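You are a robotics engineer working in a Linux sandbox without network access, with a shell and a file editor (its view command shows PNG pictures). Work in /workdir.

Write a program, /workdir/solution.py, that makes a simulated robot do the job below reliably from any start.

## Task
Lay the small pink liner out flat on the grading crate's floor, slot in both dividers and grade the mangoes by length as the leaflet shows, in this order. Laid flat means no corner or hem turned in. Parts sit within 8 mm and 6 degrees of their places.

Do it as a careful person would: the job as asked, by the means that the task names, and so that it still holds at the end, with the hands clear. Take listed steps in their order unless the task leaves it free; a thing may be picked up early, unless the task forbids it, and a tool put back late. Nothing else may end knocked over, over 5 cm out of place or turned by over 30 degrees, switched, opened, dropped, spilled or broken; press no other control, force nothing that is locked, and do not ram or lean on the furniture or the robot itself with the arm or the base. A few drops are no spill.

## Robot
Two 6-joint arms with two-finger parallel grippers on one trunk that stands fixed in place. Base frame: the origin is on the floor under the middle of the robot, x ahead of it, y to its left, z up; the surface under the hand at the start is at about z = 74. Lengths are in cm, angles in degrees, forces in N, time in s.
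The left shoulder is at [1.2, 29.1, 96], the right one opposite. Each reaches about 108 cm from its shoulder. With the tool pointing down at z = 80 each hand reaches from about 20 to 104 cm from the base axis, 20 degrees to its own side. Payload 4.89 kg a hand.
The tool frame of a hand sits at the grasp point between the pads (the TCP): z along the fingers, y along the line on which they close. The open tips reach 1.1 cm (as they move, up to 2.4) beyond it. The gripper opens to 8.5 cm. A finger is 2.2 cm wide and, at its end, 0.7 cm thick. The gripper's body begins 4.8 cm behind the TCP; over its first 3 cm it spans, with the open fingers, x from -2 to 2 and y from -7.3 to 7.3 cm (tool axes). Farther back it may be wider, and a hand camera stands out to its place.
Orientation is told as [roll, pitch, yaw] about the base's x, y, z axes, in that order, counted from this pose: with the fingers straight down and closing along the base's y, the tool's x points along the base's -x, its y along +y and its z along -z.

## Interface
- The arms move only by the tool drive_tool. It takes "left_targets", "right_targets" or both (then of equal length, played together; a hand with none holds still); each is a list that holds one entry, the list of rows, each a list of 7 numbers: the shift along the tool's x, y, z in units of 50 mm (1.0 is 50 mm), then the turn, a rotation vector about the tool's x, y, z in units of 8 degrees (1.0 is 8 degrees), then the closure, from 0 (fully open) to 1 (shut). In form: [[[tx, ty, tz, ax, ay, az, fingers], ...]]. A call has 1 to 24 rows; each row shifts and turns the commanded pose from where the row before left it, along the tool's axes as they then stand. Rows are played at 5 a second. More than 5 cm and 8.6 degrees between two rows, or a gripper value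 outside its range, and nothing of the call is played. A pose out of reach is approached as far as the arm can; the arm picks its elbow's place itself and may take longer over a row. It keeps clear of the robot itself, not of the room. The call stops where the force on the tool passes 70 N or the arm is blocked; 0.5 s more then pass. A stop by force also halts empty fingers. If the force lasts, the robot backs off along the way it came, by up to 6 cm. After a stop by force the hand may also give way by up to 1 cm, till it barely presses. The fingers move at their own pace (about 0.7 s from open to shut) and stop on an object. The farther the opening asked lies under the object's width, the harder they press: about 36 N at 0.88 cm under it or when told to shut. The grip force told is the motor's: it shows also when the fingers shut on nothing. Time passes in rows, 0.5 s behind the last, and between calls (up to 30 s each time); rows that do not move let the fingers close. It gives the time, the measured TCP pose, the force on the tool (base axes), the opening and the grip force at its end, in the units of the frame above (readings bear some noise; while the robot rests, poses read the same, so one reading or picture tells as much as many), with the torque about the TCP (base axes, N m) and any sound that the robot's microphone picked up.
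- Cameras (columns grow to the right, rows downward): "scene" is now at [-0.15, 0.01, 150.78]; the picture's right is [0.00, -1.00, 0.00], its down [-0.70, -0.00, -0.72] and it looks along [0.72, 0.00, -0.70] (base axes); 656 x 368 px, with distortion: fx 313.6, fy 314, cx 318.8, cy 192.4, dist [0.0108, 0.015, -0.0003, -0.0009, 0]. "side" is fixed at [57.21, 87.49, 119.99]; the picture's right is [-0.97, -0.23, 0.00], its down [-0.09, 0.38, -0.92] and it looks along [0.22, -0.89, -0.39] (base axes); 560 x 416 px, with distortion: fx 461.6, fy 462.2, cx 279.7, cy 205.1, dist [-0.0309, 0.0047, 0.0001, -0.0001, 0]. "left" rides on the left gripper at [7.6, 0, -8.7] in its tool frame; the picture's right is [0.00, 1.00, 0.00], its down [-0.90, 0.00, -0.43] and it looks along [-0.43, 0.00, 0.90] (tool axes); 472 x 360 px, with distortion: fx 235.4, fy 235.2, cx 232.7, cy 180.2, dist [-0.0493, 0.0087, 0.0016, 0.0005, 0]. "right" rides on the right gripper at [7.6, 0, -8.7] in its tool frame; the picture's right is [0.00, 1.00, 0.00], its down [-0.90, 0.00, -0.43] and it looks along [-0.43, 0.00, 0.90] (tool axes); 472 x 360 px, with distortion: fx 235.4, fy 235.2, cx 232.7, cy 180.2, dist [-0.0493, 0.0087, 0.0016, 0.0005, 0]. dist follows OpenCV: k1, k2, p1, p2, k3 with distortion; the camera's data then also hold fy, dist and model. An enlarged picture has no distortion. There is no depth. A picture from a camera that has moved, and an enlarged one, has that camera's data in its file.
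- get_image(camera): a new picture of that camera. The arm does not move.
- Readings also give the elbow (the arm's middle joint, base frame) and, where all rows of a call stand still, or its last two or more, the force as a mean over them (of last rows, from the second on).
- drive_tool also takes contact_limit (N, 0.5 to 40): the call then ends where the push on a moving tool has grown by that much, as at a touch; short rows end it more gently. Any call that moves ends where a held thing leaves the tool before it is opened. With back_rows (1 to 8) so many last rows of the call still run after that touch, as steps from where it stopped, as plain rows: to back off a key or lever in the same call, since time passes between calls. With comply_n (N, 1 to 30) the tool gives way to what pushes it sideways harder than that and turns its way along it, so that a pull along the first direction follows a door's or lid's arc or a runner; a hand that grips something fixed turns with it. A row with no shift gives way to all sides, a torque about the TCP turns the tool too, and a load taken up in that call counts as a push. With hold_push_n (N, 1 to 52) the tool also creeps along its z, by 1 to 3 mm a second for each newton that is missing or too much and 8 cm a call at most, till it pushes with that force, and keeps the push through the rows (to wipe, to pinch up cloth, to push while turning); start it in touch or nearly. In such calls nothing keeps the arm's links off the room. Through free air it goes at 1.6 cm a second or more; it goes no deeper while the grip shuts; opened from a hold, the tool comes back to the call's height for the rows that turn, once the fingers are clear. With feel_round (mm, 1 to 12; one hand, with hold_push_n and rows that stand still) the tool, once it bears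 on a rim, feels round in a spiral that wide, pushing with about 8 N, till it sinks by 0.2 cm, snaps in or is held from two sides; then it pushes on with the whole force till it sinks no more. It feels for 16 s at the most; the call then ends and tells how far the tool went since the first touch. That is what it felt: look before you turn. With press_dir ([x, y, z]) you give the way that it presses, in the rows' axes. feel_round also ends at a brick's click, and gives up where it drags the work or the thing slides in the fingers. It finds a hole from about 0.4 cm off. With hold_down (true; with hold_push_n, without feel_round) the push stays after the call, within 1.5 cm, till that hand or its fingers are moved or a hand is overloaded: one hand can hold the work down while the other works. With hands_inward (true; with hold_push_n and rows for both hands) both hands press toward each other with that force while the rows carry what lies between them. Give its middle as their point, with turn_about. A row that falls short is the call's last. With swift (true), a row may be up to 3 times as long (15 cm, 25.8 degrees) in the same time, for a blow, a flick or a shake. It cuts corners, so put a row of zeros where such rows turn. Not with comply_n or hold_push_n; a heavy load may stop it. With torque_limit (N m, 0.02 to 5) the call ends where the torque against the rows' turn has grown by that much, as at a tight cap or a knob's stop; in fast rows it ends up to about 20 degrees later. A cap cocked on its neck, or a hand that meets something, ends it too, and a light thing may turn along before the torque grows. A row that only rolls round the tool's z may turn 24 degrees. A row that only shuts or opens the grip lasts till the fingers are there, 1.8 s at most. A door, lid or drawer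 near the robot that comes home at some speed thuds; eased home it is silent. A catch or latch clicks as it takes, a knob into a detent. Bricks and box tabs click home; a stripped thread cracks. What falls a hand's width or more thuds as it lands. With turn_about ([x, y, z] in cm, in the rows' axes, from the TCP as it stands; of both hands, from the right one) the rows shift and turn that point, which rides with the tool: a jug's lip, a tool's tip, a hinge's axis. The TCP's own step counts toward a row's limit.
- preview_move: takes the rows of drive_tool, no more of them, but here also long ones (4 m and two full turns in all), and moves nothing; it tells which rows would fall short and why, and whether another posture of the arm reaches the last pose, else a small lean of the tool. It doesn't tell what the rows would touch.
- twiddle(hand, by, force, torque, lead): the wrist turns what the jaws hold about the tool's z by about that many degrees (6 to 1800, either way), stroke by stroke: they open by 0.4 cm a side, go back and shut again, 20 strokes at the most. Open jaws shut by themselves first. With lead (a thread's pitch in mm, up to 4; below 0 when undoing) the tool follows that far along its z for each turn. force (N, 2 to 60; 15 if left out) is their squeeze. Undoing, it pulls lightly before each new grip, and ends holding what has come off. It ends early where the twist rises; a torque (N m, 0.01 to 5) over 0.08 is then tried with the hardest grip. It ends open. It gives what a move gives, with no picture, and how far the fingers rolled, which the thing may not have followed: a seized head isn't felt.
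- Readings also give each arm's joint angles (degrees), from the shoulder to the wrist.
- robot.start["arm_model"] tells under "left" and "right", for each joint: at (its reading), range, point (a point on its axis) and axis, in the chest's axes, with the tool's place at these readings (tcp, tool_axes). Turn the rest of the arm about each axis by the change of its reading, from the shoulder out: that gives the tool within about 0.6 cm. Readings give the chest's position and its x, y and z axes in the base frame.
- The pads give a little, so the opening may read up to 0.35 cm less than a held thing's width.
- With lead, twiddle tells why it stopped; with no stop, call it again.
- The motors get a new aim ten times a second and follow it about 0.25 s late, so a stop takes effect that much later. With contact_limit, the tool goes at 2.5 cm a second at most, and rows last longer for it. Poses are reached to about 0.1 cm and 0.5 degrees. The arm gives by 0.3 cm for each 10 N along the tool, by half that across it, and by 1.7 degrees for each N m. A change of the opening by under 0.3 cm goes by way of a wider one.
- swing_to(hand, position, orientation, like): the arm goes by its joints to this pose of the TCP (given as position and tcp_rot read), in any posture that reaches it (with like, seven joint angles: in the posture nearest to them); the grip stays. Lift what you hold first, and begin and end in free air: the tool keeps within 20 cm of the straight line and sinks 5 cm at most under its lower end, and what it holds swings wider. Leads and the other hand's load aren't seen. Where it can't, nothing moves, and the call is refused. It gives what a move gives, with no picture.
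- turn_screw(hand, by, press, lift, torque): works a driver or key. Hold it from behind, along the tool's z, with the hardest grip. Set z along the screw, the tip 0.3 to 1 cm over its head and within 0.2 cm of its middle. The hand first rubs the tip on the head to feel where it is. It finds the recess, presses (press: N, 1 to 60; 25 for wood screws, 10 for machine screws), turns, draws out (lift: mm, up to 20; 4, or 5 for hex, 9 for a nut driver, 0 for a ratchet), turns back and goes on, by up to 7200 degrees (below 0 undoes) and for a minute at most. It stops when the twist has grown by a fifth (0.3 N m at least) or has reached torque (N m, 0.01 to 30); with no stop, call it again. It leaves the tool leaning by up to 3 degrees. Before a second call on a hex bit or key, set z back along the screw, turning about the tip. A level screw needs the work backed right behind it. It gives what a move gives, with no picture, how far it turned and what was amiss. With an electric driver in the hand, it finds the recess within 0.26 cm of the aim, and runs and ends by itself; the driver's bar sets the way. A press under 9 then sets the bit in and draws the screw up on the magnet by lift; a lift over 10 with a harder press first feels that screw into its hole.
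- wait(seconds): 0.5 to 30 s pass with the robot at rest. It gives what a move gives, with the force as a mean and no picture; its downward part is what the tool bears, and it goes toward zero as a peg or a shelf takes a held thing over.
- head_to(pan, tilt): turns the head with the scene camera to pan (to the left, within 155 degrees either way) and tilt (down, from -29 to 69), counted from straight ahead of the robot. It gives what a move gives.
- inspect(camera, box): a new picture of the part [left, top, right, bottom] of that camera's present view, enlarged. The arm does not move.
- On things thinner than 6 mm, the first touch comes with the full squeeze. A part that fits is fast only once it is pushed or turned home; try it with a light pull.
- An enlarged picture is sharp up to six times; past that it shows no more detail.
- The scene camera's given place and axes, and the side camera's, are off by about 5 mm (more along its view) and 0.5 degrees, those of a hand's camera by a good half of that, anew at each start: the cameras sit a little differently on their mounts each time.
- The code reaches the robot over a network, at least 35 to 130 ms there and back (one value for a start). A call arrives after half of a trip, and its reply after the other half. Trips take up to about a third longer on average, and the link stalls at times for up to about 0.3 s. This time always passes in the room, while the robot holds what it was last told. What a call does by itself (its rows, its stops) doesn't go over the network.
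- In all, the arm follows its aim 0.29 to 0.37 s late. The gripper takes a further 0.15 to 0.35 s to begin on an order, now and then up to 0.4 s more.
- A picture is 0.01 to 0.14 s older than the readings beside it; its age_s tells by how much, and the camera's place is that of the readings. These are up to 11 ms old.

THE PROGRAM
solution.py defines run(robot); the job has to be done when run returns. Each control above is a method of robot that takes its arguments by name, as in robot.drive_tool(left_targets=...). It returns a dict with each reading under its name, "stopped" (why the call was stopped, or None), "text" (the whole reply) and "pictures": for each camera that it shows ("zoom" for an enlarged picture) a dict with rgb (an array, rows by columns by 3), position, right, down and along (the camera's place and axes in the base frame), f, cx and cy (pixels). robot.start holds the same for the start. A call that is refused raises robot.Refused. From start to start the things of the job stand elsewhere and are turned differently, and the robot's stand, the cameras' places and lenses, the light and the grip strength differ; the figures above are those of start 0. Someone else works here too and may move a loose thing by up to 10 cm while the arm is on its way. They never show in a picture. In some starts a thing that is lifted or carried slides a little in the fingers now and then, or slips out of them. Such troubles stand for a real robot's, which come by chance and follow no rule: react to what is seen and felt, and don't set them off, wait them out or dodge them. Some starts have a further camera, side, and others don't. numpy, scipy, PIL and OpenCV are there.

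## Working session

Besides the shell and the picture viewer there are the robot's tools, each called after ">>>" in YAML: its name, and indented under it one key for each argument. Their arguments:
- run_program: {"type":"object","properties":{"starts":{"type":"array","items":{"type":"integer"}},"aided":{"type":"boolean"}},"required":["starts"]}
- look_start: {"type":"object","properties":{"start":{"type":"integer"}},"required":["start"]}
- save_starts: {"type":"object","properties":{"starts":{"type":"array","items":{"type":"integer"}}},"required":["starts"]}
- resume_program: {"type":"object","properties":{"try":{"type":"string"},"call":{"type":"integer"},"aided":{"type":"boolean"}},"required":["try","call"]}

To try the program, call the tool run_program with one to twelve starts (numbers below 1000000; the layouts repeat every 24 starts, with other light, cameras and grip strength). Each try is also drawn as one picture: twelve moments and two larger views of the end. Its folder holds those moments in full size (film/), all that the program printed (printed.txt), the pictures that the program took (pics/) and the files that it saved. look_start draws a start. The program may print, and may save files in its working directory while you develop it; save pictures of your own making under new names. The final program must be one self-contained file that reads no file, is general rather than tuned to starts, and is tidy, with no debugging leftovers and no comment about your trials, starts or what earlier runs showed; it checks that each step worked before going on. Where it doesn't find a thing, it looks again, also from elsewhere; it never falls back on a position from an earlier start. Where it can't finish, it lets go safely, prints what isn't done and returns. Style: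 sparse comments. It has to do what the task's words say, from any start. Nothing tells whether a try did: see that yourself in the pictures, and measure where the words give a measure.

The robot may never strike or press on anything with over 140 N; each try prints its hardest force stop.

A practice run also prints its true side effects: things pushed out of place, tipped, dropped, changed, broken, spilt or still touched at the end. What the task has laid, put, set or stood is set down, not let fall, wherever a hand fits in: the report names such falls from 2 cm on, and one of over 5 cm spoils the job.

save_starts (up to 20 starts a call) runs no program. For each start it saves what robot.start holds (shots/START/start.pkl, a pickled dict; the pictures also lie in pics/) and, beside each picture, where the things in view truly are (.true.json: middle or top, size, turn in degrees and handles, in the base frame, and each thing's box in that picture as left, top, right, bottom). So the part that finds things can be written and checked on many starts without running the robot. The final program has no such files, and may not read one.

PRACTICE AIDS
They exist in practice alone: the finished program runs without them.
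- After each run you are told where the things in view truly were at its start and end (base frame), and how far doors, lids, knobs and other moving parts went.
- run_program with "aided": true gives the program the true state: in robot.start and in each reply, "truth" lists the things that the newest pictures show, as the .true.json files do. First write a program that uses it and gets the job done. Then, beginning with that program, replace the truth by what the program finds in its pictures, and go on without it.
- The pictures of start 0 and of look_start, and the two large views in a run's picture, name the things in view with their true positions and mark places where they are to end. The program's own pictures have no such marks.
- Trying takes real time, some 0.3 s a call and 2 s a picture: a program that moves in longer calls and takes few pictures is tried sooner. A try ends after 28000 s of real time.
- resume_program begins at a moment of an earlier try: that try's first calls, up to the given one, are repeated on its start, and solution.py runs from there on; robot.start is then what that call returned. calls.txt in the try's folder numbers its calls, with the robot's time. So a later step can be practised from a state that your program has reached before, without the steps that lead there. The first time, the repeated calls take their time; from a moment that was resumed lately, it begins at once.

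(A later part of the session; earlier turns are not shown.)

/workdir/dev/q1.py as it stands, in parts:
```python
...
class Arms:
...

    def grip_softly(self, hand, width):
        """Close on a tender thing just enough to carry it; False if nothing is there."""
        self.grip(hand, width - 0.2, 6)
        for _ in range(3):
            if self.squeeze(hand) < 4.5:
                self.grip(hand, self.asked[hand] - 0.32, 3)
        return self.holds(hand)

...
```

>>> run_program:
  starts: [1,2,5,6,8,9,11,13,14,16,17,21]
  aided: true

```text
start 1: the program ran to its end; ended at 947 s after 369 calls; force stops 0; side effects: grade short2 broken; picture: runs/031_start1/film.png
truly, at the start (base frame, cm): small pink liner middle [80.0, 30.5, 74.1], its own corners [[63.9, 19.5, 74.0], [96.9, 20.7, 74.0], [96.1, 41.5, 74.0], [63.1, 40.4, 74.0]], 100% lying open; grading crate's floor top [79.0, -13.0, 74.8], turned -90.0 degrees; crate divider middle [79.8, 15.9, 79.1], turned -13.0 degrees; crate divider middle [78.9, 12.4, 79.1], turned -13.0 degrees; long netted mango middle [70.4, -39.9, 76.5], turned 4.0 degrees; long netted mango middle [97.5, -49.7, 76.5], turned 178.0 degrees; long netted mango middle [80.3, -57.8, 76.5], turned -3.0 degrees; medium netted mango middle [84.2, -38.0, 76.3], turned 178.0 degrees; medium netted mango middle [68.3, -48.8, 76.3], turned -4.0 degrees; medium netted mango middle [98.3, -59.4, 76.3], turned -6.0 degrees; short netted mango middle [100.9, -32.8, 76.1], turned 27.0 degrees; short netted mango middle [84.1, -46.9, 76.1], turned -158.0 degrees; short netted mango middle [66.6, -57.1, 76.1], turned 170.0 degrees; divider holder middle [79.3, 14.1, 75.1], turned -13.0 degrees; grading crate middle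 [79.0, -13.0, 79.5], turned -90.0 degrees
truly, at the end (base frame, cm): small pink liner middle [79.4, -12.9, 74.9], its own corners [[68.8, 3.5, 74.8], [69.1, -29.5, 74.8], [90.0, -29.3, 74.8], [89.6, 3.7, 74.8]], 100% lying open; grading crate's floor top [79.6, -12.9, 74.8], turned -90.0 degrees; crate divider middle [79.7, -9.0, 79.5], turned 0.0 degrees; crate divider middle [79.4, -20.8, 79.5], turned 0.0 degrees; long netted mango middle [79.7, -2.0, 77.3], turned -89.0 degrees; long netted mango middle [87.4, -2.0, 77.3], turned -91.0 degrees; long netted mango middle [72.1, -1.8, 77.3], turned -88.0 degrees; medium netted mango middle [79.7, -14.8, 77.1], turned -89.0 degrees; medium netted mango middle [72.1, -15.0, 77.1], turned -89.0 degrees; medium netted mango middle [87.2, -15.1, 77.2], turned -91.0 degrees; short netted mango middle [79.6, -25.9, 76.9], turned -90.0 degrees; short netted mango middle [87.1, -25.7, 76.9], turned -91.0 degrees; short netted mango middle [72.1, -25.8, 76.9], turned -88.0 degrees

start 2: the program ran to its end; ended at 921 s after 374 calls; force stops 0; side effects: grade long0 broken; grade long2 broken; grade medium2 broken; picture: runs/031_start2/film.png
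truly, at the start (base frame, cm): small pink liner middle [85.0, 40.5, 74.1], its own corners [[68.9, 29.5, 74.0], [101.8, 30.7, 74.0], [101.1, 51.5, 74.0], [68.1, 50.4, 74.0]], 100% lying open; grading crate's floor top [84.0, -3.0, 74.8], turned -90.0 degrees; crate divider middle [79.5, 24.7, 79.1], turned -3.0 degrees; crate divider middle [79.3, 21.1, 79.1], turned -3.0 degrees; long netted mango middle [74.9, -29.1, 76.5], turned -1.0 degrees; long netted mango middle [98.8, -39.2, 76.5], turned 178.0 degrees; long netted mango middle [85.8, -50.1, 76.5], turned 5.0 degrees; medium netted mango middle [89.1, -29.1, 76.3], turned 173.0 degrees; medium netted mango middle [73.2, -37.9, 76.3], turned -2.0 degrees; medium netted mango middle [100.4, -47.3, 76.3], turned 3.0 degrees; short netted mango middle [107.6, -26.9, 76.1], turned 22.0 degrees; short netted mango middle [85.2, -38.0, 76.1], turned -165.0 degrees; short netted mango middle [71.4, -46.8, 76.1], turned -161.0 degrees
truly, at the end (base frame, cm): small pink liner middle [83.9, -3.1, 74.9], its own corners [[73.6, 13.5, 74.8], [73.4, -19.5, 74.8], [94.4, -19.6, 74.8], [94.5, 13.4, 74.8]], 100% lying open; grading crate's floor top [84.0, -3.0, 74.8], turned -90.0 degrees; crate divider middle [84.2, 0.8, 79.5], turned 0.0 degrees; crate divider middle [84.2, -11.0, 79.5], turned 0.0 degrees; long netted mango middle [84.3, 7.9, 77.3], turned -89.0 degrees; long netted mango middle [76.7, 8.0, 77.3], turned -89.0 degrees; long netted mango middle [91.3, 7.8, 77.3], turned -92.0 degrees; medium netted mango middle [89.1, -29.1, 76.3], turned 173.0 degrees; medium netted mango middle [76.6, -5.1, 77.1], turned -89.0 degrees; medium netted mango middle [91.1, -7.1, 77.1], turned -35.0 degrees;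 short netted mango middle [107.6, -26.9, 76.1], turned 22.0 degrees; short netted mango middle [85.2, -38.0, 76.1], turned -165.0 degrees; short netted mango middle [71.4, -46.8, 76.1], turned -161.0 degrees; divider holder middle [79.4, 22.9, 75.1], turned -4.0 degrees
Not done: grading the mangoes (a mango cannot be found).

start 5: the program ran to its end; ended at 995 s after 389 calls; force stops 0; side effects: none; picture: runs/031_start5/film.png
truly, at the start (base frame, cm): small pink liner middle [85.0, 40.5, 74.1], its own corners [[68.9, 29.5, 74.0], [101.8, 30.7, 74.0], [101.1, 51.5, 74.0], [68.1, 50.4, 74.0]], 100% lying open; grading crate's floor top [84.0, -3.0, 74.8], turned -90.0 degrees; crate divider middle [92.0, 25.2, 79.1], turned -5.0 degrees; crate divider middle [91.7, 21.6, 79.1], turned -5.0 degrees; long netted mango middle [74.5, -28.8, 76.5], turned 11.0 degrees; long netted mango middle [98.8, -39.2, 76.5], turned 178.0 degrees; long netted mango middle [85.1, -49.3, 76.5], turned -4.0 degrees; medium netted mango middle [89.1, -27.8, 76.3], turned -176.0 degrees; medium netted mango middle [73.8, -38.3, 76.3], turned 6.0 degrees; medium netted mango middle [102.9, -50.6, 76.3], turned 15.0 degrees; short netted mango middle [110.2, -27.8, 76.1], turned -4.0 degrees; short netted mango middle [85.9, -39.0, 76.1], turned -178.0 degrees; short netted mango middle [70.5, -51.7, 76.1], turned 173.0 degrees; grading crate middle [84.0, -3.0, 79.5], turned -90.0 degrees; divider holder middle [91.9, 23.4, 75.1], turned -5.0 degrees
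truly, at the end (base frame, cm): small pink liner middle [84.1, -3.1, 74.9], its own corners [[73.9, 13.6, 74.8], [73.4, -19.4, 74.9], [94.4, -19.7, 74.8], [94.6, 13.3, 75.6]], 100% lying open; grading crate's floor top [84.1, -3.1, 74.8], turned -90.0 degrees; crate divider middle [84.1, 0.8, 79.5], turned 0.0 degrees; crate divider middle [84.2, -10.9, 79.5], turned 0.0 degrees; long netted mango middle [84.1, 7.9, 77.3], turned -90.0 degrees; long netted mango middle [76.7, 7.8, 77.3], turned -90.0 degrees; long netted mango middle [91.4, 7.8, 77.3], turned -93.0 degrees; medium netted mango middle [84.3, -5.1, 77.1], turned -88.0 degrees; medium netted mango middle [76.7, -5.0, 77.1], turned -91.0 degrees; medium netted mango middle [91.4, -5.2, 77.1], turned -90.0 degrees; short netted mango middle [84.1, -15.8, 76.9], turned -89.0 degrees; short netted mango middle [91.8, -15.8, 76.9], turned -91.0 degrees

start 6: the program ran to its end; ended at 987 s after 377 calls; force stops 0; side effects: grade short1 broken; picture: runs/031_start6/film.png
truly, at the start (base frame, cm): small pink liner middle [85.0, 35.5, 74.1], its own corners [[68.9, 24.5, 74.0], [101.9, 25.6, 74.0], [101.1, 46.5, 74.0], [68.2, 45.4, 74.0]], 100% lying open; grading crate's floor top [84.0, -8.0, 74.8], turned -90.0 degrees; crate divider middle [86.9, 21.8, 79.1], turned -6.0 degrees; crate divider middle [86.5, 18.2, 79.1], turned -6.0 degrees; long netted mango middle [74.2, -34.4, 76.5], turned 3.0 degrees; long netted mango middle [98.9, -43.9, 76.5], turned -176.0 degrees; long netted mango middle [85.4, -55.4, 76.5], turned 0.0 degrees; medium netted mango middle [89.5, -34.3, 76.3], turned 175.0 degrees; medium netted mango middle [74.1, -44.3, 76.3], turned -3.0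 degrees; medium netted mango middle [102.0, -54.8, 76.3], turned -10.0 degrees; short netted mango middle [108.6, -28.1, 76.1], turned -21.0 degrees; short netted mango middle [86.4, -42.6, 76.1], turned -174.0 degrees; short netted mango middle [70.9, -54.2, 76.1], turned 170.0 degrees; grading crate middle [84.0, -8.0, 79.5], turned -90.0 degrees
truly, at the end (base frame, cm): small pink liner middle [84.1, -7.9, 74.8], its own corners [[73.7, 8.6, 74.8], [73.7, -24.4, 74.8], [94.6, -24.4, 74.8], [94.6, 8.6, 74.8]], 100% lying open; grading crate's floor top [84.1, -8.0, 74.8], turned -90.0 degrees; crate divider middle [84.3, -4.1, 79.5], turned 0.0 degrees; crate divider middle [84.3, -15.8, 79.5], turned 0.0 degrees; long netted mango middle [84.1, 3.0, 77.3], turned -90.0 degrees; long netted mango middle [76.5, 2.9, 77.3], turned -90.0 degrees; long netted mango middle [91.3, 2.8, 77.3], turned -89.0 degrees; medium netted mango middle [91.8, -10.1, 77.1], turned -92.0 degrees; medium netted mango middle [76.7, -9.9, 77.1], turned -90.0 degrees; medium netted mango middle [84.0, -9.8, 77.1], turned -90.0 degrees; short netted mango middle [84.0, -21.0, 76.9], turned -88.0 degrees; short netted mango middle [91.8, -20.9, 76.9], turned -90.0 degrees; short netted mango middle [76.6, -20.9, 76.9], turned -91.0 degrees

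start 8: the program ran to its end; ended at 888 s after 364 calls; force stops 0; side effects: none; picture: runs/031_start8/film.png
truly, at the start (base frame, cm): small pink liner middle [80.0, 30.5, 74.1], its own corners [[63.9, 19.5, 74.0], [96.9, 20.7, 74.0], [96.1, 41.5, 74.0], [63.1, 40.4, 74.0]], 100% lying open; grading crate's floor top [79.0, -13.0, 74.8], turned -90.0 degrees; crate divider middle [81.1, 16.8, 79.1], turned -5.0 degrees; crate divider middle [80.8, 13.2, 79.1], turned -5.0 degrees; long netted mango middle [68.9, -40.2, 76.5], turned 4.0 degrees; long netted mango middle [94.1, -49.7, 76.5], turned -179.0 degrees; long netted mango middle [80.4, -60.4, 76.5], turned -1.0 degrees; medium netted mango middle [84.7, -39.1, 76.3], turned -173.0 degrees; medium netted mango middle [67.5, -49.1, 76.3], turned 7.0 degrees; medium netted mango middle [94.9, -62.1, 76.3], turned 28.0 degrees; short netted mango middle [96.3, -41.1, 76.1], turned -5.0 degrees; short netted mango middle [81.0, -51.5, 76.1], turned -167.0 degrees; short netted mango middle [67.0, -58.7, 76.1], turned 167.0 degrees
truly, at the end (base frame, cm): small pink liner middle [78.8, -12.9, 74.9], its own corners [[68.3, 3.6, 74.8], [68.4, -29.4, 74.8], [89.4, -29.4, 74.8], [89.2, 3.6, 75.4]], 100% lying open; grading crate's floor top [78.8, -13.0, 74.8], turned -90.0 degrees; crate divider middle [79.0, -9.1, 79.5], turned 0.0 degrees; crate divider middle [78.9, -20.9, 79.5], turned 0.0 degrees; long netted mango middle [79.2, -2.1, 77.3], turned -90.0 degrees; long netted mango middle [71.6, -1.8, 77.3], turned -89.0 degrees; long netted mango middle [86.2, -1.9, 77.3], turned -92.0 degrees; medium netted mango middle [71.6, -14.7, 77.1], turned -91.0 degrees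; medium netted mango middle [86.4, -15.2, 77.1], turned -89.0 degrees; medium netted mango middle [79.1, -15.1, 77.1], turned -90.0 degrees; short netted mango middle [86.8, -26.0, 76.9], turned -89.0 degrees; short netted mango middle [79.2, -26.0, 76.9], turned -90.0 degrees; short netted mango middle [71.5, -25.7, 76.9], turned -88.0 degrees

start 9: the program ran to its end; ended at 1005 s after 379 calls; force stops 0; side effects: none; picture: runs/031_start9/film.png
truly, at the start (base frame, cm): small pink liner middle [85.0, 40.5, 74.1], its own corners [[68.9, 29.5, 74.0], [101.9, 30.6, 74.0], [101.1, 51.5, 74.0], [68.2, 50.4, 74.0]], 100% lying open; grading crate's floor top [84.0, -3.0, 74.8], turned -90.0 degrees; crate divider middle [88.6, 26.7, 79.1], turned 7.0 degrees; crate divider middle [89.1, 23.1, 79.1], turned 7.0 degrees; long netted mango middle [74.8, -29.4, 76.5], turned -13.0 degrees; long netted mango middle [98.0, -39.0, 76.5], turned -176.0 degrees; long netted mango middle [85.8, -50.3, 76.5], turned 3.0 degrees; medium netted mango middle [88.9, -29.8, 76.3], turned 175.0 degrees; medium netted mango middle [73.7, -38.8, 76.3], turned 0.0 degrees; medium netted mango middle [105.9, -48.8, 76.3], turned -24.0 degrees; short netted mango middle [104.6, -30.8, 76.1], turned -6.0 degrees; short netted mango middle [85.0, -38.8, 76.1], turned -176.0 degrees; short netted mango middle [72.2, -50.3, 76.1], turned -178.0 degrees; grading crate middle [84.0, -3.0, 79.5], turned -90.0 degrees
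truly, at the end (base frame, cm): small pink liner middle [84.2, -2.9, 74.9], its own corners [[73.6, 13.6, 74.8], [73.8, -19.4, 74.8], [94.7, -19.3, 74.8], [94.4, 13.7, 75.1]], 100% lying open; grading crate's floor top [84.0, -3.1, 74.8], turned -90.0 degrees; crate divider middle [84.1, 0.8, 79.5], turned 0.0 degrees; crate divider middle [84.1, -10.9, 79.5], turned 0.0 degrees; long netted mango middle [76.3, 7.9, 77.4], turned -89.0 degrees; long netted mango middle [91.8, 8.2, 77.4], turned -91.0 degrees; long netted mango middle [84.0, 7.8, 77.3], turned -90.0 degrees; medium netted mango middle [91.5, -5.3, 77.1], turned -91.0 degrees; medium netted mango middle [76.7, -5.2, 77.1], turned -90.0 degrees; medium netted mango middle [84.0, -4.8, 77.1], turned -89.0 degrees; short netted mango middle [84.0, -15.8, 76.9], turned -88.0 degrees; short netted mango middle [76.3, -15.7, 76.9], turned -89.0 degrees; short netted mango middle [91.7, -15.7, 76.9], turned -90.0 degrees

start 11: the program ran to its end; ended at 574 s after 223 calls; force stops 0; side effects: grade long0 broken; picture: runs/031_start11/film.png
truly, at the start (base frame, cm): small pink liner middle [85.0, 35.5, 74.1], its own corners [[68.9, 24.5, 74.0], [101.9, 25.6, 74.0], [101.1, 46.5, 74.0], [68.2, 45.4, 74.0]], 100% lying open; grading crate's floor top [84.0, -8.0, 74.8], turned -90.0 degrees; crate divider middle [91.5, 20.3, 79.1], turned -8.0 degrees; crate divider middle [91.0, 16.7, 79.1], turned -8.0 degrees; long netted mango middle [74.7, -34.2, 76.5], turned 3.0 degrees; long netted mango middle [98.8, -44.2, 76.5], turned 178.0 degrees; long netted mango middle [85.8, -55.6, 76.5], turned -12.0 degrees; medium netted mango middle [90.0, -33.6, 76.3], turned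 179.0 degrees; medium netted mango middle [71.1, -42.1, 76.3], turned -5.0 degrees; medium netted mango middle [103.0, -55.9, 76.3], turned -13.0 degrees; short netted mango middle [105.3, -33.4, 76.1], turned -21.0 degrees; short netted mango middle [83.8, -44.2, 76.1], turned 175.0 degrees; short netted mango middle [72.1, -51.1, 76.1], turned -161.0 degrees; grading crate middle [84.0, -8.0, 79.5], turned -90.0 degrees
truly, at the end (base frame, cm): small pink liner middle [83.9, -7.8, 74.9], its own corners [[73.4, 8.7, 74.8], [73.5, -24.3, 74.8], [94.5, -24.3, 74.8], [94.3, 8.7, 74.8]], 100% lying open; grading crate's floor top [84.0, -8.1, 74.8], turned -90.0 degrees; crate divider middle [84.1, -4.2, 79.5], turned 0.0 degrees; crate divider middle [83.8, -15.9, 79.5], turned 0.0 degrees; long netted mango middle [86.0, -55.7, 76.5], turned 143.0 degrees; long netted mango middle [75.1, 2.8, 77.3], turned -92.0 degrees; long netted mango middle [91.4, 3.0, 77.3], turned -91.0 degrees; medium netted mango middle [90.0, -33.6, 76.3], turned 179.0 degrees; medium netted mango middle [71.1, -42.1, 76.3], turned -5.0 degrees; medium netted mango middle [103.0, -55.9, 76.3], turned -13.0 degrees; short netted mango middle [105.3, -33.4, 76.1], turned -21.0 degrees; short netted mango middle [83.8, -44.2, 76.1], turned 175.0 degrees; short netted mango middle [72.1, -51.1, 76.1], turned -161.0 degrees
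Not done: grading the mangoes (a long mango cannot be gripped or brought to its place).

start 13: the program ran to its end; ended at 855 s after 342 calls; force stops 0; side effects: grade long0 broken; grade medium2 broken; grade short0 broken; grade short1 broken; picture: runs/031_start13/film.png
truly, at the start (base frame, cm): small pink liner middle [80.0, 30.5, 74.1], its own corners [[63.9, 19.5, 74.0], [96.9, 20.7, 74.0], [96.1, 41.5, 74.0], [63.1, 40.4, 74.0]], 100% lying open; grading crate's floor top [80.1, -18.0, 74.8], turned -5.0 degrees; crate divider middle [86.7, 12.2, 79.1], turned -11.0 degrees; crate divider middle [86.0, 8.7, 79.1], turned -11.0 degrees; long netted mango middle [69.2, -39.8, 76.5], turned 3.0 degrees; long netted mango middle [95.0, -48.9, 76.5], turned -177.0 degrees; long netted mango middle [80.0, -58.9, 76.5], turned 3.0 degrees; medium netted mango middle [83.6, -39.7, 76.3], turned 180.0 degrees; medium netted mango middle [67.0, -47.7, 76.3], turned 3.0 degrees; medium netted mango middle [94.5, -59.4, 76.3], turned 25.0 degrees; short netted mango middle [102.2, -40.1, 76.1], turned -7.0 degrees; short netted mango middle [82.2, -48.0, 76.1], turned -164.0 degrees; short netted mango middle [66.4, -57.1, 76.1], turned 170.0 degrees; grading crate middle [80.1, -18.0, 79.5], turned -5.0 degrees; divider holder middle [86.4, 10.4, 75.1], turned -11.0 degrees
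truly, at the end (base frame, cm): small pink liner middle [80.3, -17.5, 74.9], its own corners [[62.7, -26.2, 74.9], [95.5, -29.7, 74.8], [97.8, -8.8, 74.8], [64.9, -5.5, 75.0]], 100% lying open; grading crate's floor top [80.2, -18.0, 74.8], turned -5.0 degrees; crate divider middle [76.4, -17.5, 79.5], turned -95.0 degrees; crate divider middle [88.0, -18.4, 79.5], turned -95.0 degrees; long netted mango middle [69.3, -17.0, 77.3], turned -6.0 degrees; long netted mango middle [69.8, -9.6, 77.3], turned -6.0 degrees; long netted mango middle [68.6, -24.8, 77.3], turned -6.0 degrees; medium netted mango middle [82.1, -18.1, 77.1], turned -5.0 degrees; medium netted mango middle [81.7, -25.4, 77.1], turned -2.0 degrees; medium netted mango middle [82.7, -10.9, 77.1], turned -4.0 degrees; short netted mango middle [93.1, -19.0, 76.9], turned -4.0 degrees; short netted mango middle [93.4, -11.3, 76.9], turned -5.0 degrees; short netted mango middle [92.4, -26.8, 76.9], turned -4.0 degrees

start 14: the program ran to its end; ended at 1296 s after 503 calls; force stops 0; side effects: grade short2 broken; picture: runs/031_start14/film.png
truly, at the start (base frame, cm): small pink liner middle [85.0, 40.5, 74.1], its own corners [[68.9, 29.5, 74.0], [101.9, 30.6, 74.0], [101.1, 51.5, 74.0], [68.2, 50.4, 74.0]], 100% lying open; grading crate's floor top [84.0, -3.0, 74.8], turned -90.0 degrees; crate divider middle [90.7, 24.5, 79.1], turned -2.0 degrees; crate divider middle [90.5, 20.9, 79.1], turned -2.0 degrees; long netted mango middle [72.8, -28.9, 76.5], turned 4.0 degrees; long netted mango middle [98.9, -39.1, 76.5], turned 179.0 degrees; long netted mango middle [85.5, -48.1, 76.5], turned 1.0 degrees; medium netted mango middle [87.0, -28.5, 76.3], turned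 -173.0 degrees; medium netted mango middle [72.3, -36.7, 76.3], turned 0.0 degrees; medium netted mango middle [105.5, -49.0, 76.3], turned 26.0 degrees; short netted mango middle [106.8, -28.4, 76.1], turned -2.0 degrees; short netted mango middle [86.2, -38.8, 76.1], turned -180.0 degrees; short netted mango middle [72.6, -45.3, 76.1], turned 165.0 degrees
truly, at the end (base frame, cm): small pink liner middle [83.5, -2.9, 74.9], its own corners [[72.7, 13.4, 75.3], [73.4, -19.6, 75.1], [94.4, -19.1, 74.8], [93.5, 13.8, 75.0]], 100% lying open; grading crate's floor top [84.0, -3.1, 74.8], turned -90.0 degrees; crate divider middle [83.9, 0.8, 79.5], turned 0.0 degrees; crate divider middle [83.9, -10.9, 79.5], turned 0.0 degrees; long netted mango middle [84.0, 7.8, 77.3], turned -92.0 degrees; long netted mango middle [76.1, 7.9, 77.3], turned -89.0 degrees; long netted mango middle [91.5, 7.9, 77.3], turned -92.0 degrees; medium netted mango middle [76.4, -5.1, 77.1], turned -90.0 degrees; medium netted mango middle [91.7, -5.2, 77.1], turned -90.0 degrees; medium netted mango middle [84.0, -5.2, 77.1], turned -90.0 degrees; short netted mango middle [84.1, -16.3, 76.9], turned -90.0 degrees; short netted mango middle [91.5, -16.0, 76.9], turned -89.0 degrees; short netted mango middle [76.6, -15.8, 76.9], turned -90.0 degrees

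start 16: the program ran to its end; ended at 1133 s after 452 calls; force stops 0; side effects: grade short1 broken; picture: runs/031_start16/film.png
truly, at the start (base frame, cm): small pink liner middle [80.0, 40.5, 74.1], its own corners [[63.9, 29.5, 74.0], [96.8, 30.7, 74.0], [96.1, 51.5, 74.0], [63.1, 50.4, 74.0]], 100% lying open; grading crate's floor top [80.1, -4.1, 74.8], turned -179.0 degrees; crate divider middle [76.3, 18.9, 79.1], turned 9.0 degrees; crate divider middle [76.8, 15.3, 79.1], turned 9.0 degrees; long netted mango middle [69.2, -27.8, 76.5], turned 24.0 degrees; long netted mango middle [96.2, -39.5, 76.5], turned 176.0 degrees; long netted mango middle [80.3, -47.8, 76.5], turned -3.0 degrees; medium netted mango middle [83.6, -28.6, 76.3], turned 173.0 degrees; medium netted mango middle [67.9, -38.3, 76.3], turned -3.0 degrees; medium netted mango middle [98.0, -51.4, 76.3], turned 8.0 degrees; short netted mango middle [102.2, -28.0, 76.1], turned -33.0 degrees; short netted mango middle [80.1, -38.0, 76.1], turned 178.0 degrees; short netted mango middle [65.1, -49.0, 76.1], turned 175.0 degrees; divider holder middle [76.5, 17.1, 75.1], turned 9.0 degrees; grading crate middle [80.1, -4.1, 79.5], turned -179.0 degrees
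truly, at the end (base frame, cm): small pink liner middle [80.1, -3.9, 74.9], its own corners [[63.9, -14.8, 74.8], [96.8, -13.8, 74.8], [96.3, 7.0, 74.8], [63.3, 6.2, 74.8]], 100% lying open; grading crate's floor top [80.1, -4.1, 74.8], turned -179.0 degrees; crate divider middle [72.2, -4.3, 79.5], turned -89.0 degrees; crate divider middle [84.0, -4.1, 79.5], turned -89.0 degrees; long netted mango middle [91.2, -11.6, 77.3], turned -179.0 degrees; long netted mango middle [90.9, 3.6, 77.3], turned 180.0 degrees; long netted mango middle [91.1, -4.0, 77.3], turned -179.0 degrees; medium netted mango middle [78.1, 3.4, 77.1], turned -178.0 degrees; medium netted mango middle [78.6, -11.8, 77.2], turned 179.0 degrees; medium netted mango middle [78.1, -4.2, 77.1], turned -179.0 degrees; short netted mango middle [67.4, -4.0, 76.9], turned -173.0 degrees; short netted mango middle [67.4, 3.1, 76.9], turned -173.0 degrees; short netted mango middle [67.4, -12.2, 76.9], turned -179.0 degrees; divider holder middle [76.6, 17.0, 75.1], turned 10.0 degrees
Not done: grading the mangoes (a mango cannot be found).

start 17: the program ran to its end; ended at 1311 s after 505 calls; force stops 0; side effects: grade short2 on the floor; grade long2 broken; picture: runs/031_start17/film.png
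truly, at the start (base frame, cm): small pink liner middle [85.0, 40.5, 74.1], its own corners [[68.9, 29.5, 74.0], [101.9, 30.6, 74.0], [101.1, 51.5, 74.0], [68.2, 50.4, 74.0]], 100% lying open; grading crate's floor top [84.0, -3.0, 74.8], turned -90.0 degrees; crate divider middle [90.5, 24.3, 79.1], turned 1.0 degrees; crate divider middle [90.5, 20.7, 79.1], turned 1.0 degrees; long netted mango middle [75.7, -28.6, 76.5], turned 3.0 degrees; long netted mango middle [98.1, -38.6, 76.5], turned -178.0 degrees; long netted mango middle [86.0, -47.3, 76.5], turned -8.0 degrees; medium netted mango middle [89.6, -28.1, 76.3], turned -173.0 degrees; medium netted mango middle [72.2, -39.8, 76.3], turned -1.0 degrees; medium netted mango middle [107.5, -49.4, 76.3], turned 26.0 degrees; short netted mango middle [110.2, -28.2, 76.1], turned 17.0 degrees; short netted mango middle [84.8, -37.5, 76.1], turned -171.0 degrees; short netted mango middle [71.4, -48.6, 76.1], turned 171.0 degrees; grading crate middle [84.0, -3.0, 79.5], turned -90.0 degrees
truly, at the end (base frame, cm): small pink liner middle [84.1, -3.0, 74.9], its own corners [[74.1, 13.8, 74.8], [73.2, -19.2, 74.8], [94.2, -19.7, 74.8], [94.9, 13.3, 75.1]], 100% lying open; grading crate's floor top [83.9, -3.1, 74.8], turned -90.0 degrees; crate divider middle [84.1, 0.8, 79.5], turned 0.0 degrees; crate divider middle [83.8, -10.9, 79.5], turned 0.0 degrees; long netted mango middle [84.0, 7.9, 77.3], turned -90.0 degrees; long netted mango middle [91.7, 8.3, 77.3], turned -92.0 degrees; long netted mango middle [76.5, 7.8, 77.4], turned -90.0 degrees; medium netted mango middle [84.2, -5.0, 77.1], turned -87.0 degrees; medium netted mango middle [76.4, -4.9, 77.1], turned -92.0 degrees; medium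 netted mango middle [91.6, -5.1, 77.1], turned -89.0 degrees; short netted mango middle [110.2, -28.2, 76.1], turned 17.0 degrees; short netted mango middle [84.8, -37.5, 76.1], turned -171.0 degrees; short netted mango middle [55.4, -48.1, 2.1], turned -116.0 degrees
Not done: grading the mangoes (a mango cannot be found).

start 21: the program ran to its end; ended at 883 s after 360 calls; force stops 1, the hardest at 102 N; side effects: none; picture: runs/031_start21/film.png
truly, at the start (base frame, cm): small pink liner middle [80.0, 40.5, 74.1], its own corners [[63.9, 29.5, 74.0], [96.9, 30.6, 74.0], [96.1, 51.5, 74.0], [63.2, 50.4, 74.0]], 100% lying open; grading crate's floor top [79.0, -3.0, 74.8], turned -90.0 degrees; crate divider middle [89.5, 25.7, 79.1], turned 0.0 degrees; crate divider middle [89.5, 22.1, 79.1], turned 0.0 degrees; long netted mango middle [68.5, -28.5, 76.5], turned -2.0 degrees; long netted mango middle [95.7, -39.3, 76.5], turned 175.0 degrees; long netted mango middle [80.8, -49.6, 76.5], turned -1.0 degrees; medium netted mango middle [81.7, -27.9, 76.3], turned -180.0 degrees; medium netted mango middle [66.8, -38.6, 76.3], turned -15.0 degrees; medium netted mango middle [101.3, -49.4, 76.3], turned 29.0 degrees; short netted mango middle [95.7, -30.4, 76.1], turned 2.0 degrees; short netted mango middle [79.2, -40.0, 76.1], turned -173.0 degrees; short netted mango middle [67.0, -51.2, 76.1], turned 175.0 degrees
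truly, at the end (base frame, cm): small pink liner middle [78.9, -2.6, 74.8], its own corners [[68.8, 14.1, 74.8], [68.0, -18.9, 74.8], [89.0, -19.4, 74.8], [89.8, 13.6, 74.8]], 100% lying open; grading crate's floor top [79.1, -3.0, 74.8], turned -90.0 degrees; crate divider middle [79.3, 0.9, 79.5], turned 0.0 degrees; crate divider middle [78.9, -10.9, 79.5], turned 0.0 degrees; long netted mango middle [79.1, 7.9, 77.4], turned -89.0 degrees; long netted mango middle [71.7, 7.9, 77.3], turned -87.0 degrees; long netted mango middle [86.4, 7.7, 77.3], turned -93.0 degrees; medium netted mango middle [79.2, -5.2, 77.1], turned -90.0 degrees; medium netted mango middle [86.9, -5.0, 77.1], turned -92.0 degrees; medium netted mango middle [71.6, -4.9, 77.1], turned -91.0 degrees; short netted mango middle [79.2, -15.9, 76.9], turned -93.0 degrees; short netted mango middle [71.5, -16.1, 76.9], turned -92.0 degrees; short netted mango middle [86.8, -15.9, 76.9], turned -93.0 degrees
truly, parts that move: door lever turns from 0 (shut) to 40 (open) degrees: -0 at the start, -0 to -0 on the way, -0 at the end; door turns from 0 (shut) to 100 (open) degrees: 0 at the start, 0 to 0 on the way, 0 at the end
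```

```bash
cd /workdir; for s in 1 2 6 11 13; do echo "== $s"; grep -E "CARRY|grip_softly| ! " runs/031_start$s/log.txt | grep -v "touch \"stopped" | sed -E 's/\(right hand\): the held thing left the tool; the commanded pose is now the measured one/LEFT/; s/CARRY (...)[a-z]* \(([0-9.-]+) ([0-9.-]+) [^)]*\) -> \(([0-9.-]+) ([0-9.-]+)[^)]*\)/C \1 \2,\3>\4,\5/; s/grip_softly//; s/ p[0-9]+//' | cut -c1-110 | awk '{printf "%s%s", ($2=="C"?"\n":" |"), $0}'; echo; done
```

```text
== 1

  255 C lon 80.28,-57.67>72.11,-2.00 right -0.46 [  0. -20.  -0.] call 113 |  268 c118  (True, 'w 5.52 of 5.8', 9.3)
  300 C lon 97.42,-49.65>87.31,-2.04 right -0.56 [ -6. -24. 180.] call 130 |  319 c136  (True, 'w 5.47 of 5.8', 8.3)
  350 C lon 70.36,-39.81>79.71,-2.02 right -0.46 [ 0.  4. -0.] call 147 |  363 c152  (True, 'w 5.49 of 5.8', 6.9)
  392 C med 68.20,-48.71>72.07,-14.85 right -0.46 [  0. -20.  -0.] call 163 |  405 c168  (True, 'w 5.08 of 5.3', 9.8)
  437 C med 98.23,-59.32>91.16,-53.01 right -0.77 [-12.   0.  -0.] call 179 |  453   ! right call 184 grip 'stopped in row 9 LEFT'  [98.08, -59.27, 76.93] [-0.5, -0.9, 0.8] |  457 c186  (True, 'w 4.76 of 5.3', 12.5)
  484 C med 91.12,-52.98>87.27,-14.89 right -0.46 [ 0. 20. -0.] call 197 |  499   ! right call 202 grip 'stopped in row 9 LEFT'  [91.04, -53.5, 77.69] [0.1, 0.0, 0.6] |  502 c203  (True, 'w 4.95 of 5.3', 6.3)
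  522 C med 86.86,-15.13>87.27,-14.89 right -0.47 [  0. -20. 180.] call 211 |  541   ! right call 217 grip 'stopped in row 6 LEFT'  [86.29, -15.11, 78.44] [-0.3, 0.8, -0.5] |  543 c218  (True, 'w 4.67 of 5.3', 9.6)
  569 C med 84.17,-37.90>91.16,-53.01 right -1.26 [-12.  20. 180.] call 228 |  587 c234  (True, 'w 5.10 of 5.3', 10.1)
  612 C med 91.19,-53.01>79.67,-14.87 right -0.28 [  0.   0. 180.] call 245 |  627   ! right call 250 grip 'stopped in row 9 LEFT'  [91.12, -53.13, 76.93] [0.2, -0.5, -0.3] |  631 c252  (True, 'w 4.74 of 5.3', 12.0)
  665 C sho 66.56,-57.02>72.04,-25.75 right -0.44 [  0.  16. 180.] call 263 |  676   ! right call 267 grip 'stopped in row 9 LEFT'  [66.55, -57.47, 77.56] [0.4, -0.1, -0.2] |  681 c269  (True, 'w 4.26 of 4.8', 11.8)
  707 C sho 71.98,-25.70>72.04,-25.75 right -0.48 [  0.  20. 180.] call 278 |  730 c285  (True, 'w 4.16 of 4.8', 9.5)
  745 C sho 72.19,-25.52>72.04,-25.75 right -0.46 [  0.  16. 180.] call 292 |  763 c297  (True, 'w 4.24 of 4.8', 16.4) |  764   ! right call 298 set_down 'stopped in row 2 LEFT'  [72.55, -25.52, 78.45] [-0.3, 0.0, -0.2] |  764 CARRY FAILED
  773 C sho 72.05,-25.42>72.04,-25.75 right -0.61 [  0. -20.  -0.] call 302 |  790 c308  (True, 'w 4.29 of 4.8', 11.9)
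  800 C sho 72.04,-25.63>72.04,-25.75 right -0.46 [  0.  16. 180.] call 314 |  823 c321  (True, 'w 4.28 of 4.8', 10.2)
  849 C sho 84.01,-46.79>87.24,-25.79 right -0.46 [  0. -20. 180.] call 331 |  864 c336  (True, 'w 4.55 of 4.8', 10.1)
  899 C sho 100.85,-32.71>79.64,-25.77 right -0.65 [-12.   0.  -0.] call 348 |  912 c352  (True, 'w 4.73 of 4.8', 5.7)
== 2

  236 C lon 85.70,-50.03>91.66,7.88 right -0.58 [ 6. 24.  0.] call 106 |  252   ! right call 111 grip 'stopped in row 9 LEFT'  [85.97, -50.61, 77.6] [-0.4, 0.1, -0.4] |  256 c113  (True, 'w 5.11 of 5.8', 9.2)
  277 C lon 91.15,7.81>91.66,7.88 left -0.54 [ 0. 24. -0.] call 122 |  298 c128  (True, 'w 5.31 of 5.8', 4.5)
  326 C lon 98.63,-39.15>79.83,7.90 right -1.15 [ -6.   0. 180.] call 138 |  345 c144  (True, 'w 5.35 of 5.8', 7.7)
  371 C lon 79.60,7.89>76.46,7.90 left -0.70 [  6.  20. 180.] call 153 |  381   ! left call 155 travel None time_s: 381.4 left_position: [82.67, 8.5, 87.54] left_tcp_rot: [19.9, 5.4, |  390   ! left call 159 grip 'stopped in row 9 (left hand): the held thing left the tool; the commanded pose i |  395   ! left call 161 grip 'stopped in row 6 (left hand): the held thing left the tool; the commanded pose i |  395 c161  (True, 'w 5.13 of 5.8', 6.2)
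  418 C lon 74.91,-29.17>85.75,-47.06 right -1.07 [ 0. 12. -0.] call 170 |  430   ! right call 174 grip 'stopped in row 9 LEFT'  [74.89, -29.39, 77.44] [0.1, -1.8, -0.1] |  432   ! right call 175 grip 'stopped in row 6 LEFT'  [74.89, -29.42, 77.41] [1.0, -0.4, 1.0] |  436   ! right call 176 grip 'stopped in row 6 LEFT'  [74.89, -29.43, 77.41] [0.2, -0.3, 0.0] |  438 c177  (True, 'w 4.75 of 5.8', 5.3)
  464 C lon 85.78,-47.35>84.06,7.89 right -0.72 [12.  4. -0.] call 188 |  487 c196  (True, 'w 4.75 of 5.8', 8.0)
  516 C med 73.18,-37.85>76.44,-4.95 right -0.46 [  0. -20.  -0.] call 207 |  528 c212  (True, 'w 5.03 of 5.3', 10.5)
  559 C med 100.25,-47.34>92.15,-44.65 right -0.77 [-12.   0.  -0.] call 223 |  576 c229  (True, 'w 4.92 of 5.3', 8.6)
  602 C med 92.15,-44.64>91.64,-4.97 right -0.46 [ 0. 20. -0.] call 240 |  616   ! right call 245 grip 'stopped in row 9 LEFT'  [92.17, -45.21, 77.83] [0.0, -0.3, 0.4] |  618 c246  (True, 'w 4.75 of 5.3', 4.5)
  639 C med 91.30,-5.26>91.64,-4.97 right -0.47 [  0. -20. 180.] call 254 |  658   ! right call 260 grip 'stopped in row 6 LEFT'  [90.78, -5.3, 78.51] [0.0, -0.1, -0.1] |  661   ! right call 261 grip 'stopped in row 6 LEFT'  [90.73, -5.27, 78.41] [0.1, -0.9, 0.9] |  663 c262  (True, 'w 4.23 of 5.3', 5.2)
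  677 C med 91.67,-4.94>91.64,-4.97 right -0.47 [  0. -20. 180.] call 269 |  700 c277  (True, 'w 4.24 of 5.3', 3.6)
  714 C med 91.64,-4.95>91.64,-4.97 right -0.47 [  0. -20. 180.] call 284 |  736   ! right call 292 grip 'stopped in row 6 LEFT'  [91.05, -4.99, 78.53] [0.0, 0.5, 0.3] |  736 c292  (False, 'w 4.11 of 5.3', 0.4) |  740 CARRY FAILED
  749 C med 91.63,-4.95>91.64,-4.97 right -0.59 [-6. 20.  0.] call 298 |  767 c305  (False, 'w 4.16 of 5.3', 1.5) |  771 CARRY FAILED
  780 C med 91.64,-4.97>91.64,-4.97 right -0.59 [  6. -20. 180.] call 311 |  803 c319  (False, 'w 4.17 of 5.3', 1.2) |  807 CARRY FAILED
  816 C med 91.66,-4.92>91.64,-4.97 right -0.56 [  6. -20. 180.] call 325 |  840 c333  (False, 'w 4.22 of 5.3', 1.1) |  844 CARRY FAILED
  854 C med 91.74,-5.08>92.94,-48.67 right -1.31 [  0.  20. 180.] call 339 |  873 c346  (True, 'w 4.13 of 5.3', 2.6) |  874   ! right call 347 set_down 'stopped in row 2 LEFT'  [91.25, -5.25, 79.17] [0.9, -0.5, -2.8] |  874 CARRY FAILED
== 6

  276 C lon 85.41,-55.30>91.76,2.91 right -0.48 [ 0. 24. -0.] call 120 |  294 c126  (True, 'w 5.47 of 5.8', 8.9)
  328 C lon 98.88,-43.79>76.56,2.91 right -0.52 [-12.  20. 180.] call 138 |  347 c144  (True, 'w 5.52 of 5.8', 10.1)
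  381 C lon 74.26,-34.36>86.52,-54.40 right -0.90 [ 0. 12. -0.] call 155 |  393   ! right call 159 grip 'stopped in row 9 LEFT'  [74.19, -34.5, 77.13] [-0.3, -0.3, -0.1] |  397 c161  (True, 'w 5.23 of 5.8', 8.9)
  424 C lon 86.40,-54.22>84.16,2.91 right -0.59 [ 6.  4. -0.] call 172 |  446 c179  (True, 'w 5.19 of 5.8', 9.1)
  475 C med 74.16,-44.20>76.56,-9.94 right -0.46 [  0. -20.  -0.] call 190 |  489 c195  (True, 'w 5.07 of 5.3', 9.3)
  521 C med 89.48,-34.22>86.52,-54.40 right -0.78 [  0.  12. 180.] call 206 |  541 c212  (True, 'w 5.06 of 5.3', 9.5)
  568 C med 86.41,-54.18>91.76,-9.94 right -0.45 [  0. -20. 180.] call 223 |  586 c229  (True, 'w 5.06 of 5.3', 9.5)
  622 C med 101.98,-54.73>94.25,-48.63 right -0.61 [-18.   0.  -0.] call 241 |  640 c247  (True, 'w 4.97 of 5.3', 5.5)
  666 C med 94.15,-48.62>84.16,-9.94 right -0.28 [ 0.  0. -0.] call 258 |  684 c264  (True, 'w 4.91 of 5.3', 5.1)
  711 C sho 70.98,-54.16>76.56,-20.84 right -0.44 [  0.  16. 180.] call 274 |  724 c279  (True, 'w 4.46 of 4.8', 7.7)
  750 C sho 76.52,-20.69>76.56,-20.84 right -0.48 [  0.  20. 180.] call 288 |  770 c294  (True, 'w 4.40 of 4.8', 4.7)
  798 C sho 86.41,-42.56>91.76,-20.84 right -0.45 [  0. -20. 180.] call 304 |  812   ! right call 309 grip 'stopped in row 9 LEFT'  [86.2, -42.08, 77.41] [-0.2, -0.5, 0.9] |  818 c311  (True, 'w 4.17 of 4.8', 7.9)
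  843 C sho 91.66,-20.59>91.76,-20.84 right -0.48 [  0. -20. 180.] call 320 |  865 c327  (True, 'w 4.10 of 4.8', 8.5)
  891 C sho 108.68,-28.05>94.25,-48.63 right -2.85 [ 24. -24. 180.] call 337 |  903 c342  (True, 'w 4.54 of 4.8', 9.4)
  931 C sho 94.20,-48.61>84.16,-20.84 right -0.29 [  0.   0. 180.] call 353 |  946 c358  (True, 'w 4.59 of 4.8', 11.8)
== 11

  259 C lon 85.83,-55.66>91.68,2.81 right -0.48 [ 0. 24. -0.] call 111 |  277 c117  (True, 'w 5.45 of 5.8', 9.4)
  301 C lon 91.09,2.53>91.68,2.81 right -0.48 [  0. -24. 180.] call 126 |  318   ! right call 131 grip 'stopped in row 9 LEFT'  [90.56, 2.51, 78.44] [0.8, -1.1, -0.3] |  321 c132  (True, 'w 5.35 of 5.8', 5.0)
  347 C lon 98.67,-44.22>76.48,2.84 right -0.52 [-12.  20. 180.] call 142 |  363   ! right call 147 grip 'stopped in row 9 LEFT'  [98.42, -44.7, 77.87] [0.2, -0.3, 0.1] |  365 c148  (True, 'w 5.33 of 5.8', 5.6)
  397 C lon 74.70,-34.31>87.44,-53.50 right -1.01 [ 6. 12. -0.] call 159 |  410 c164  (True, 'w 5.46 of 5.8', 10.7)
  436 C lon 87.29,-53.52>84.08,2.83 right -0.49 [ 0.  4. -0.] call 175 |  452   ! right call 180 grip 'stopped in row 9 LEFT'  [87.33, -53.66, 77.96] [-1.2, 0.2, 0.7] |  455   ! right call 181 grip 'stopped in row 6 LEFT'  [87.32, -53.68, 77.97] [-0.4, 0.3, 0.3] |  457 c182  (True, 'w 5.00 of 5.8', 4.5)
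  478 C lon 82.92,2.56>84.08,2.83 left -3.30 [-6. -4. -0.] call 191 |  497 CARRY FAILED
  510 C lon 82.86,2.58>85.73,-55.64 right -2.31 [ -6.   0. 180.] call 202 |  530   ! right call 208 grip 'stopped in row 6 LEFT'  [82.84, 2.48, 77.95] [0.2, -0.1, 0.2] |  535 c210  (True, 'w 4.90 of 5.8', 12.2)
== 13

  297 C lon 79.99,-58.88>68.64,-24.52 right -0.44 [  0. -20.  -0.] call 127 |  309 c132  (True, 'w 5.50 of 5.8', 9.4)
  338 C lon 94.94,-48.81>69.90,-9.37 right -0.50 [  0. -24. 180.] call 144 |  355 c150  (True, 'w 5.51 of 5.8', 10.6)
  386 C lon 69.22,-39.79>69.27,-16.95 right -0.37 [ 0.  4. -0.] call 162 |  397 c166  (True, 'w 5.03 of 5.8', 13.9) |  398   ! right call 167 set_down 'stopped in row 2 LEFT'  [69.23, -39.77, 78.24] [0.0, -0.6, -0.5] |  398 CARRY FAILED
  409 C lon 69.16,-39.70>69.27,-16.95 right -0.44 [ 0.  4. -0.] call 173 |  421   ! right call 178 grip 'stopped in row 6 LEFT'  [69.02, -39.92, 77.92] [-0.7, 0.6, 0.6] |  425   ! right call 180 grip 'stopped in row 5 LEFT'  [69.04, -39.94, 77.92] [0.6, -0.2, -0.7] |  425 c180  (True, 'w 4.73 of 5.8', 4.9)
  447 C med 66.95,-47.69>81.45,-25.58 right -0.43 [  0. -20.  -0.] call 190 |  457 c194  (True, 'w 5.15 of 5.3', 5.8)
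  480 C med 81.27,-25.72>81.45,-25.58 right -0.43 [  0. -20.  -0.] call 203 |  499   ! right call 208 grip 'stopped in row 9 LEFT'  [81.29, -25.33, 78.55] [-0.3, -0.3, 0.9] |  504 c210  (True, 'w 4.55 of 5.3', 5.4)
  523 C med 94.42,-59.35>82.42,-13.89 right -0.70 [ 0.  0. -0.] call 219 |  537   ! right call 223 grip 'stopped in row 9 LEFT'  [94.42, -59.41, 77.09] [-0.2, 0.6, 0.1] |  540   ! right call 224 grip 'stopped in row 6 LEFT'  [94.42, -59.41, 77.07] [-0.6, -0.7, 0.7] |  544 c226  (True, 'w 4.40 of 5.3', 12.6)
  570 C med 82.63,-14.57>82.70,-10.44 right -0.43 [ 0. 20. -0.] call 235 |  592   ! right call 242 grip 'stopped in row 6 LEFT'  [82.6, -14.99, 78.49] [0.3, 0.7, 0.7] |  592 c242  (True, 'w 4.58 of 5.3', 5.0) |  594   ! right call 243 set_down 'stopped in row 6 LEFT'  [82.7, -11.85, 79.47] [0.4, 0.1, 0.3] |  594 CARRY FAILED
  606 C med 83.52,-39.67>82.08,-18.01 right -0.41 [  0.   4. 180.] call 249 |  621 c254  (True, 'w 5.11 of 5.3', 4.7)
  654 C sho 82.10,-48.00>93.57,-11.34 right -0.70 [ 0. 24. -0.] call 266 |  669   ! right call 271 grip 'stopped in row 9 LEFT'  [81.73, -47.29, 77.45] [0.2, 0.0, 0.8] |  671 c272  (True, 'w 4.35 of 4.8', 5.2)
  710 C sho 66.37,-57.05>92.31,-26.49 right -0.78 [ -6. -16.   0.] call 285 |  728 c291  (True, 'w 4.46 of 4.8', 7.9)
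  759 C sho 102.12,-40.07>92.94,-18.91 right -0.80 [-12.   4.  -0.] call 303 |  774   ! right call 308 grip 'stopped in row 9 LEFT'  [101.63, -40.12, 77.5] [-0.6, 0.6, 0.5] |  777 c309  (True, 'w 4.36 of 4.8', 5.6)
  809 C lon 69.34,-17.56>69.27,-16.95 right -0.80 [ 0. -4. -0.] call 321 |  827 c328  (True, 'w 4.82 of 5.8', 5.4)
```

```bash
cd /workdir; head -c 1500 runs/031_start1/calls.txt; echo; grep -n "  ! " runs/031_start21/log.txt | grep -v "touch \"stopped" | cut -c1-250
```

```text
1 2.7 s drive_tool
2 4.3 s drive_tool
3 5.5 s head_to
4 5.6 s get_image
5 9.3 s drive_tool
6 9.4 s get_image
7 11.1 s drive_tool
8 11.1 s get_image
9 15.0 s drive_tool
10 15.1 s get_image
11 20.7 s drive_tool
12 20.8 s get_image
13 24.3 s drive_tool
14 28.7 s drive_tool
15 28.8 s get_image
16 32.3 s drive_tool
17 32.4 s get_image
18 36.8 s drive_tool
19 37.9 s head_to
20 38.0 s get_image
21 40.5 s drive_tool
22 40.6 s get_image
23 42.5 s drive_tool
24 42.6 s get_image
25 47.4 s drive_tool
26 51.1 s drive_tool
27 52.5 s drive_tool
28 55.0 s drive_tool
29 55.1 s get_image
30 59.4 s drive_tool
31 61.6 s drive_tool
32 63.1 s drive_tool
33 66.5 s drive_tool
34 71.8 s drive_tool
35 75.3 s drive_tool
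36 75.4 s get_image
37 79.0 s drive_tool
38 84.6 s drive_tool
39 86.3 s drive_tool
40 91.9 s drive_tool
41 95.8 s drive_tool
42 101.2 s drive_tool
43 104.9 s drive_tool
44 108.2 s drive_tool
45 108.3 s get_image
46 111.0 s drive_tool
47 111.1 s get_image
48 115.8 s drive_tool
49 118.2 s drive_tool
50 119.5 s drive_tool
51 122.5 s drive_tool
52 122.5 s get_image
53 124.3 s drive_tool
54 124.4 s get_image
55 128.0 s drive_tool
56 129.1 s drive_tool
57 130.2 s head_to
58 130.3 s get_image
59 133.5 s drive_tool
60 133.6 s get_image
61 136.0 s drive_tool
62 138.7 s drive_tool
63 140.8 s drive_tool
64 143.4 s drive_tool
65 146.9 s drive_tool
66 150.3 s drive_tool
67 150.4 s get_image
68 151.8 s drive_tool
69 157.3 s drive_tool
70 158.3 s drive_tool
71 160.2 s drive_tool
72 162.2 s drive_tool

32:  153   ! left call 70 travel 'stopped in row 2 (left hand): the force on the tool passed its limit at 102 N (the readings are from after th  [53.0, -38.75, 102.59] [1.7, 2.7, -2.0]
65:  322   ! right call 148 grip 'stopped in row 9 (right hand): the held thing left the tool; the commanded pose is now the measured one'  [95.43, -39.86, 77.62] [0.5, 0.9, -0.6]
74:  370   ! right call 166 grip 'stopped in row 9 (right hand): the held thing left the tool; the commanded pose is now the measured one'  [80.93, -50.27, 77.6] [-0.3, 0.2, 1.6]
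138:  711   ! right call 293 grip 'stopped in row 9 (right hand): the held thing left the tool; the commanded pose is now the measured one'  [79.43, -40.34, 77.51] [-0.5, -0.4, 1.0]
```

```bash
cd /workdir; grep -n -A42 "def take_mango\|def pick_mango\|def carry" dev/p3.py | head -120; grep -n -A12 "def grip" dev/p1.py dev/p2*.py dev/p3.py | head -60
```

```text
231:    def carry_mango(self, mango, hand, grasp, goal):
232-        arms, grade = self.arms, mango.grade
233-        self.use(hand)
234-        taking = mango.pose @ grasp
235-        outward = way_out(taking)
236-        arms.travel(hand, shifted(taking, 9 * outward), self.opening(grade, mango.pose))
237-        self.eyes.picture(hand, 'near')
238-        left = arms.touch(hand, taking, 4, step=1.0)
239-        width = arms.grip(hand, grade.width - 0.8)
240-        print(' take', round(left, 2), width, arms.state[hand + '_gripper_force'], arms.state[hand + '_force'])
241-        putting = goal @ grasp
242-        if self.in_crate(mango.pose) and apart(mango.pose, goal)[0] < 5:
243-            arms.move(hand, shifted(taking, UP), shifted(putting, UP), step=1.0)
244-        else:
245-            arms.move(hand, shifted(taking, 3 * UP), step=1.5)
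246-            arms.travel(hand, at_height(putting, CLEAR), step=3)
247-        self.eyes.picture(hand, 'held')
248-        left = arms.touch(hand, shifted(putting, -0.3 * UP), 2.5)
249-        print(' put', round(left, 2), arms.width(hand), arms.state[hand + '_force'])
250-        arms.grip(hand, self.opening(grade, goal))
251-        here = arms.pose(hand)
252-        arms.move(hand, shifted(here, 5 * way_out(here)), step=1.5)
253-        mango.pose = goal
254-
255-    def look_into_bay(self, grade):
256-        yaw = yaw_of(self.crate)
257-        picture = self.look('right', self.berth(grade, 0)[:3, 3], 28, (yaw, yaw + 180), 'bay')
258-        self.crate = self.eyes.crate(picture, self.crate)
259-        self.eyes.mangoes(picture, self)
260-
261-    def survey(self):
262-        for target in self.eyes.rough_mangoes():
263-            self.eyes.mangoes(self.look('right', target, 36, tag='survey'), self)
264-        self.spots = [m.pose[:2, 3] for m in self.mangoes if reachable('right', tool((*m.pose[:2, 3], CLEAR)))]
265-
266-    def sits(self, mango, row, shift=0.4, turn=3.5):
267-        off, askew = apart(mango.pose, self.berth(mango.grade, row))
268-        return off < shift and askew < turn
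269-
270-    def fill_bay(self, grade):
271-        for _ in range(9):
272-            own = [m for m in self.mangoes if m.grade is grade]
273-            rows = [row for row in ROWS if not any(self.sits(m, row) for m in own)]
dev/p1.py:313:    def grip(self, hand, opening):
dev/p1.py-314-        self.move(hand, (None, opening, 3))
dev/p1.py-315-        return self.width(hand)
dev/p1.py-316-
dev/p1.py-317-    def miss(self, hand, goal):
dev/p1.py-318-        return np.linalg.norm(self.pose(hand)[:3, 3] - goal[:3, 3])
dev/p1.py-319-
dev/p1.py-320-    def travel(self, hand, goal, opening=None, above=CLEAR, step=4.0):
dev/p1.py-321-        """Go up, across and down to a pose; True if it was reached."""
dev/p1.py-322-        here = self.pose(hand)
dev/p1.py-323-        way = [at_height(here, above)] if here[2, 3] < above - 1.5 else []
dev/p1.py-324-        way += [(at_height(goal, max(above, goal[2, 3])), opening), (goal, None, 2)]
dev/p1.py-325-        if not self.move(hand, *way, step=step):
```

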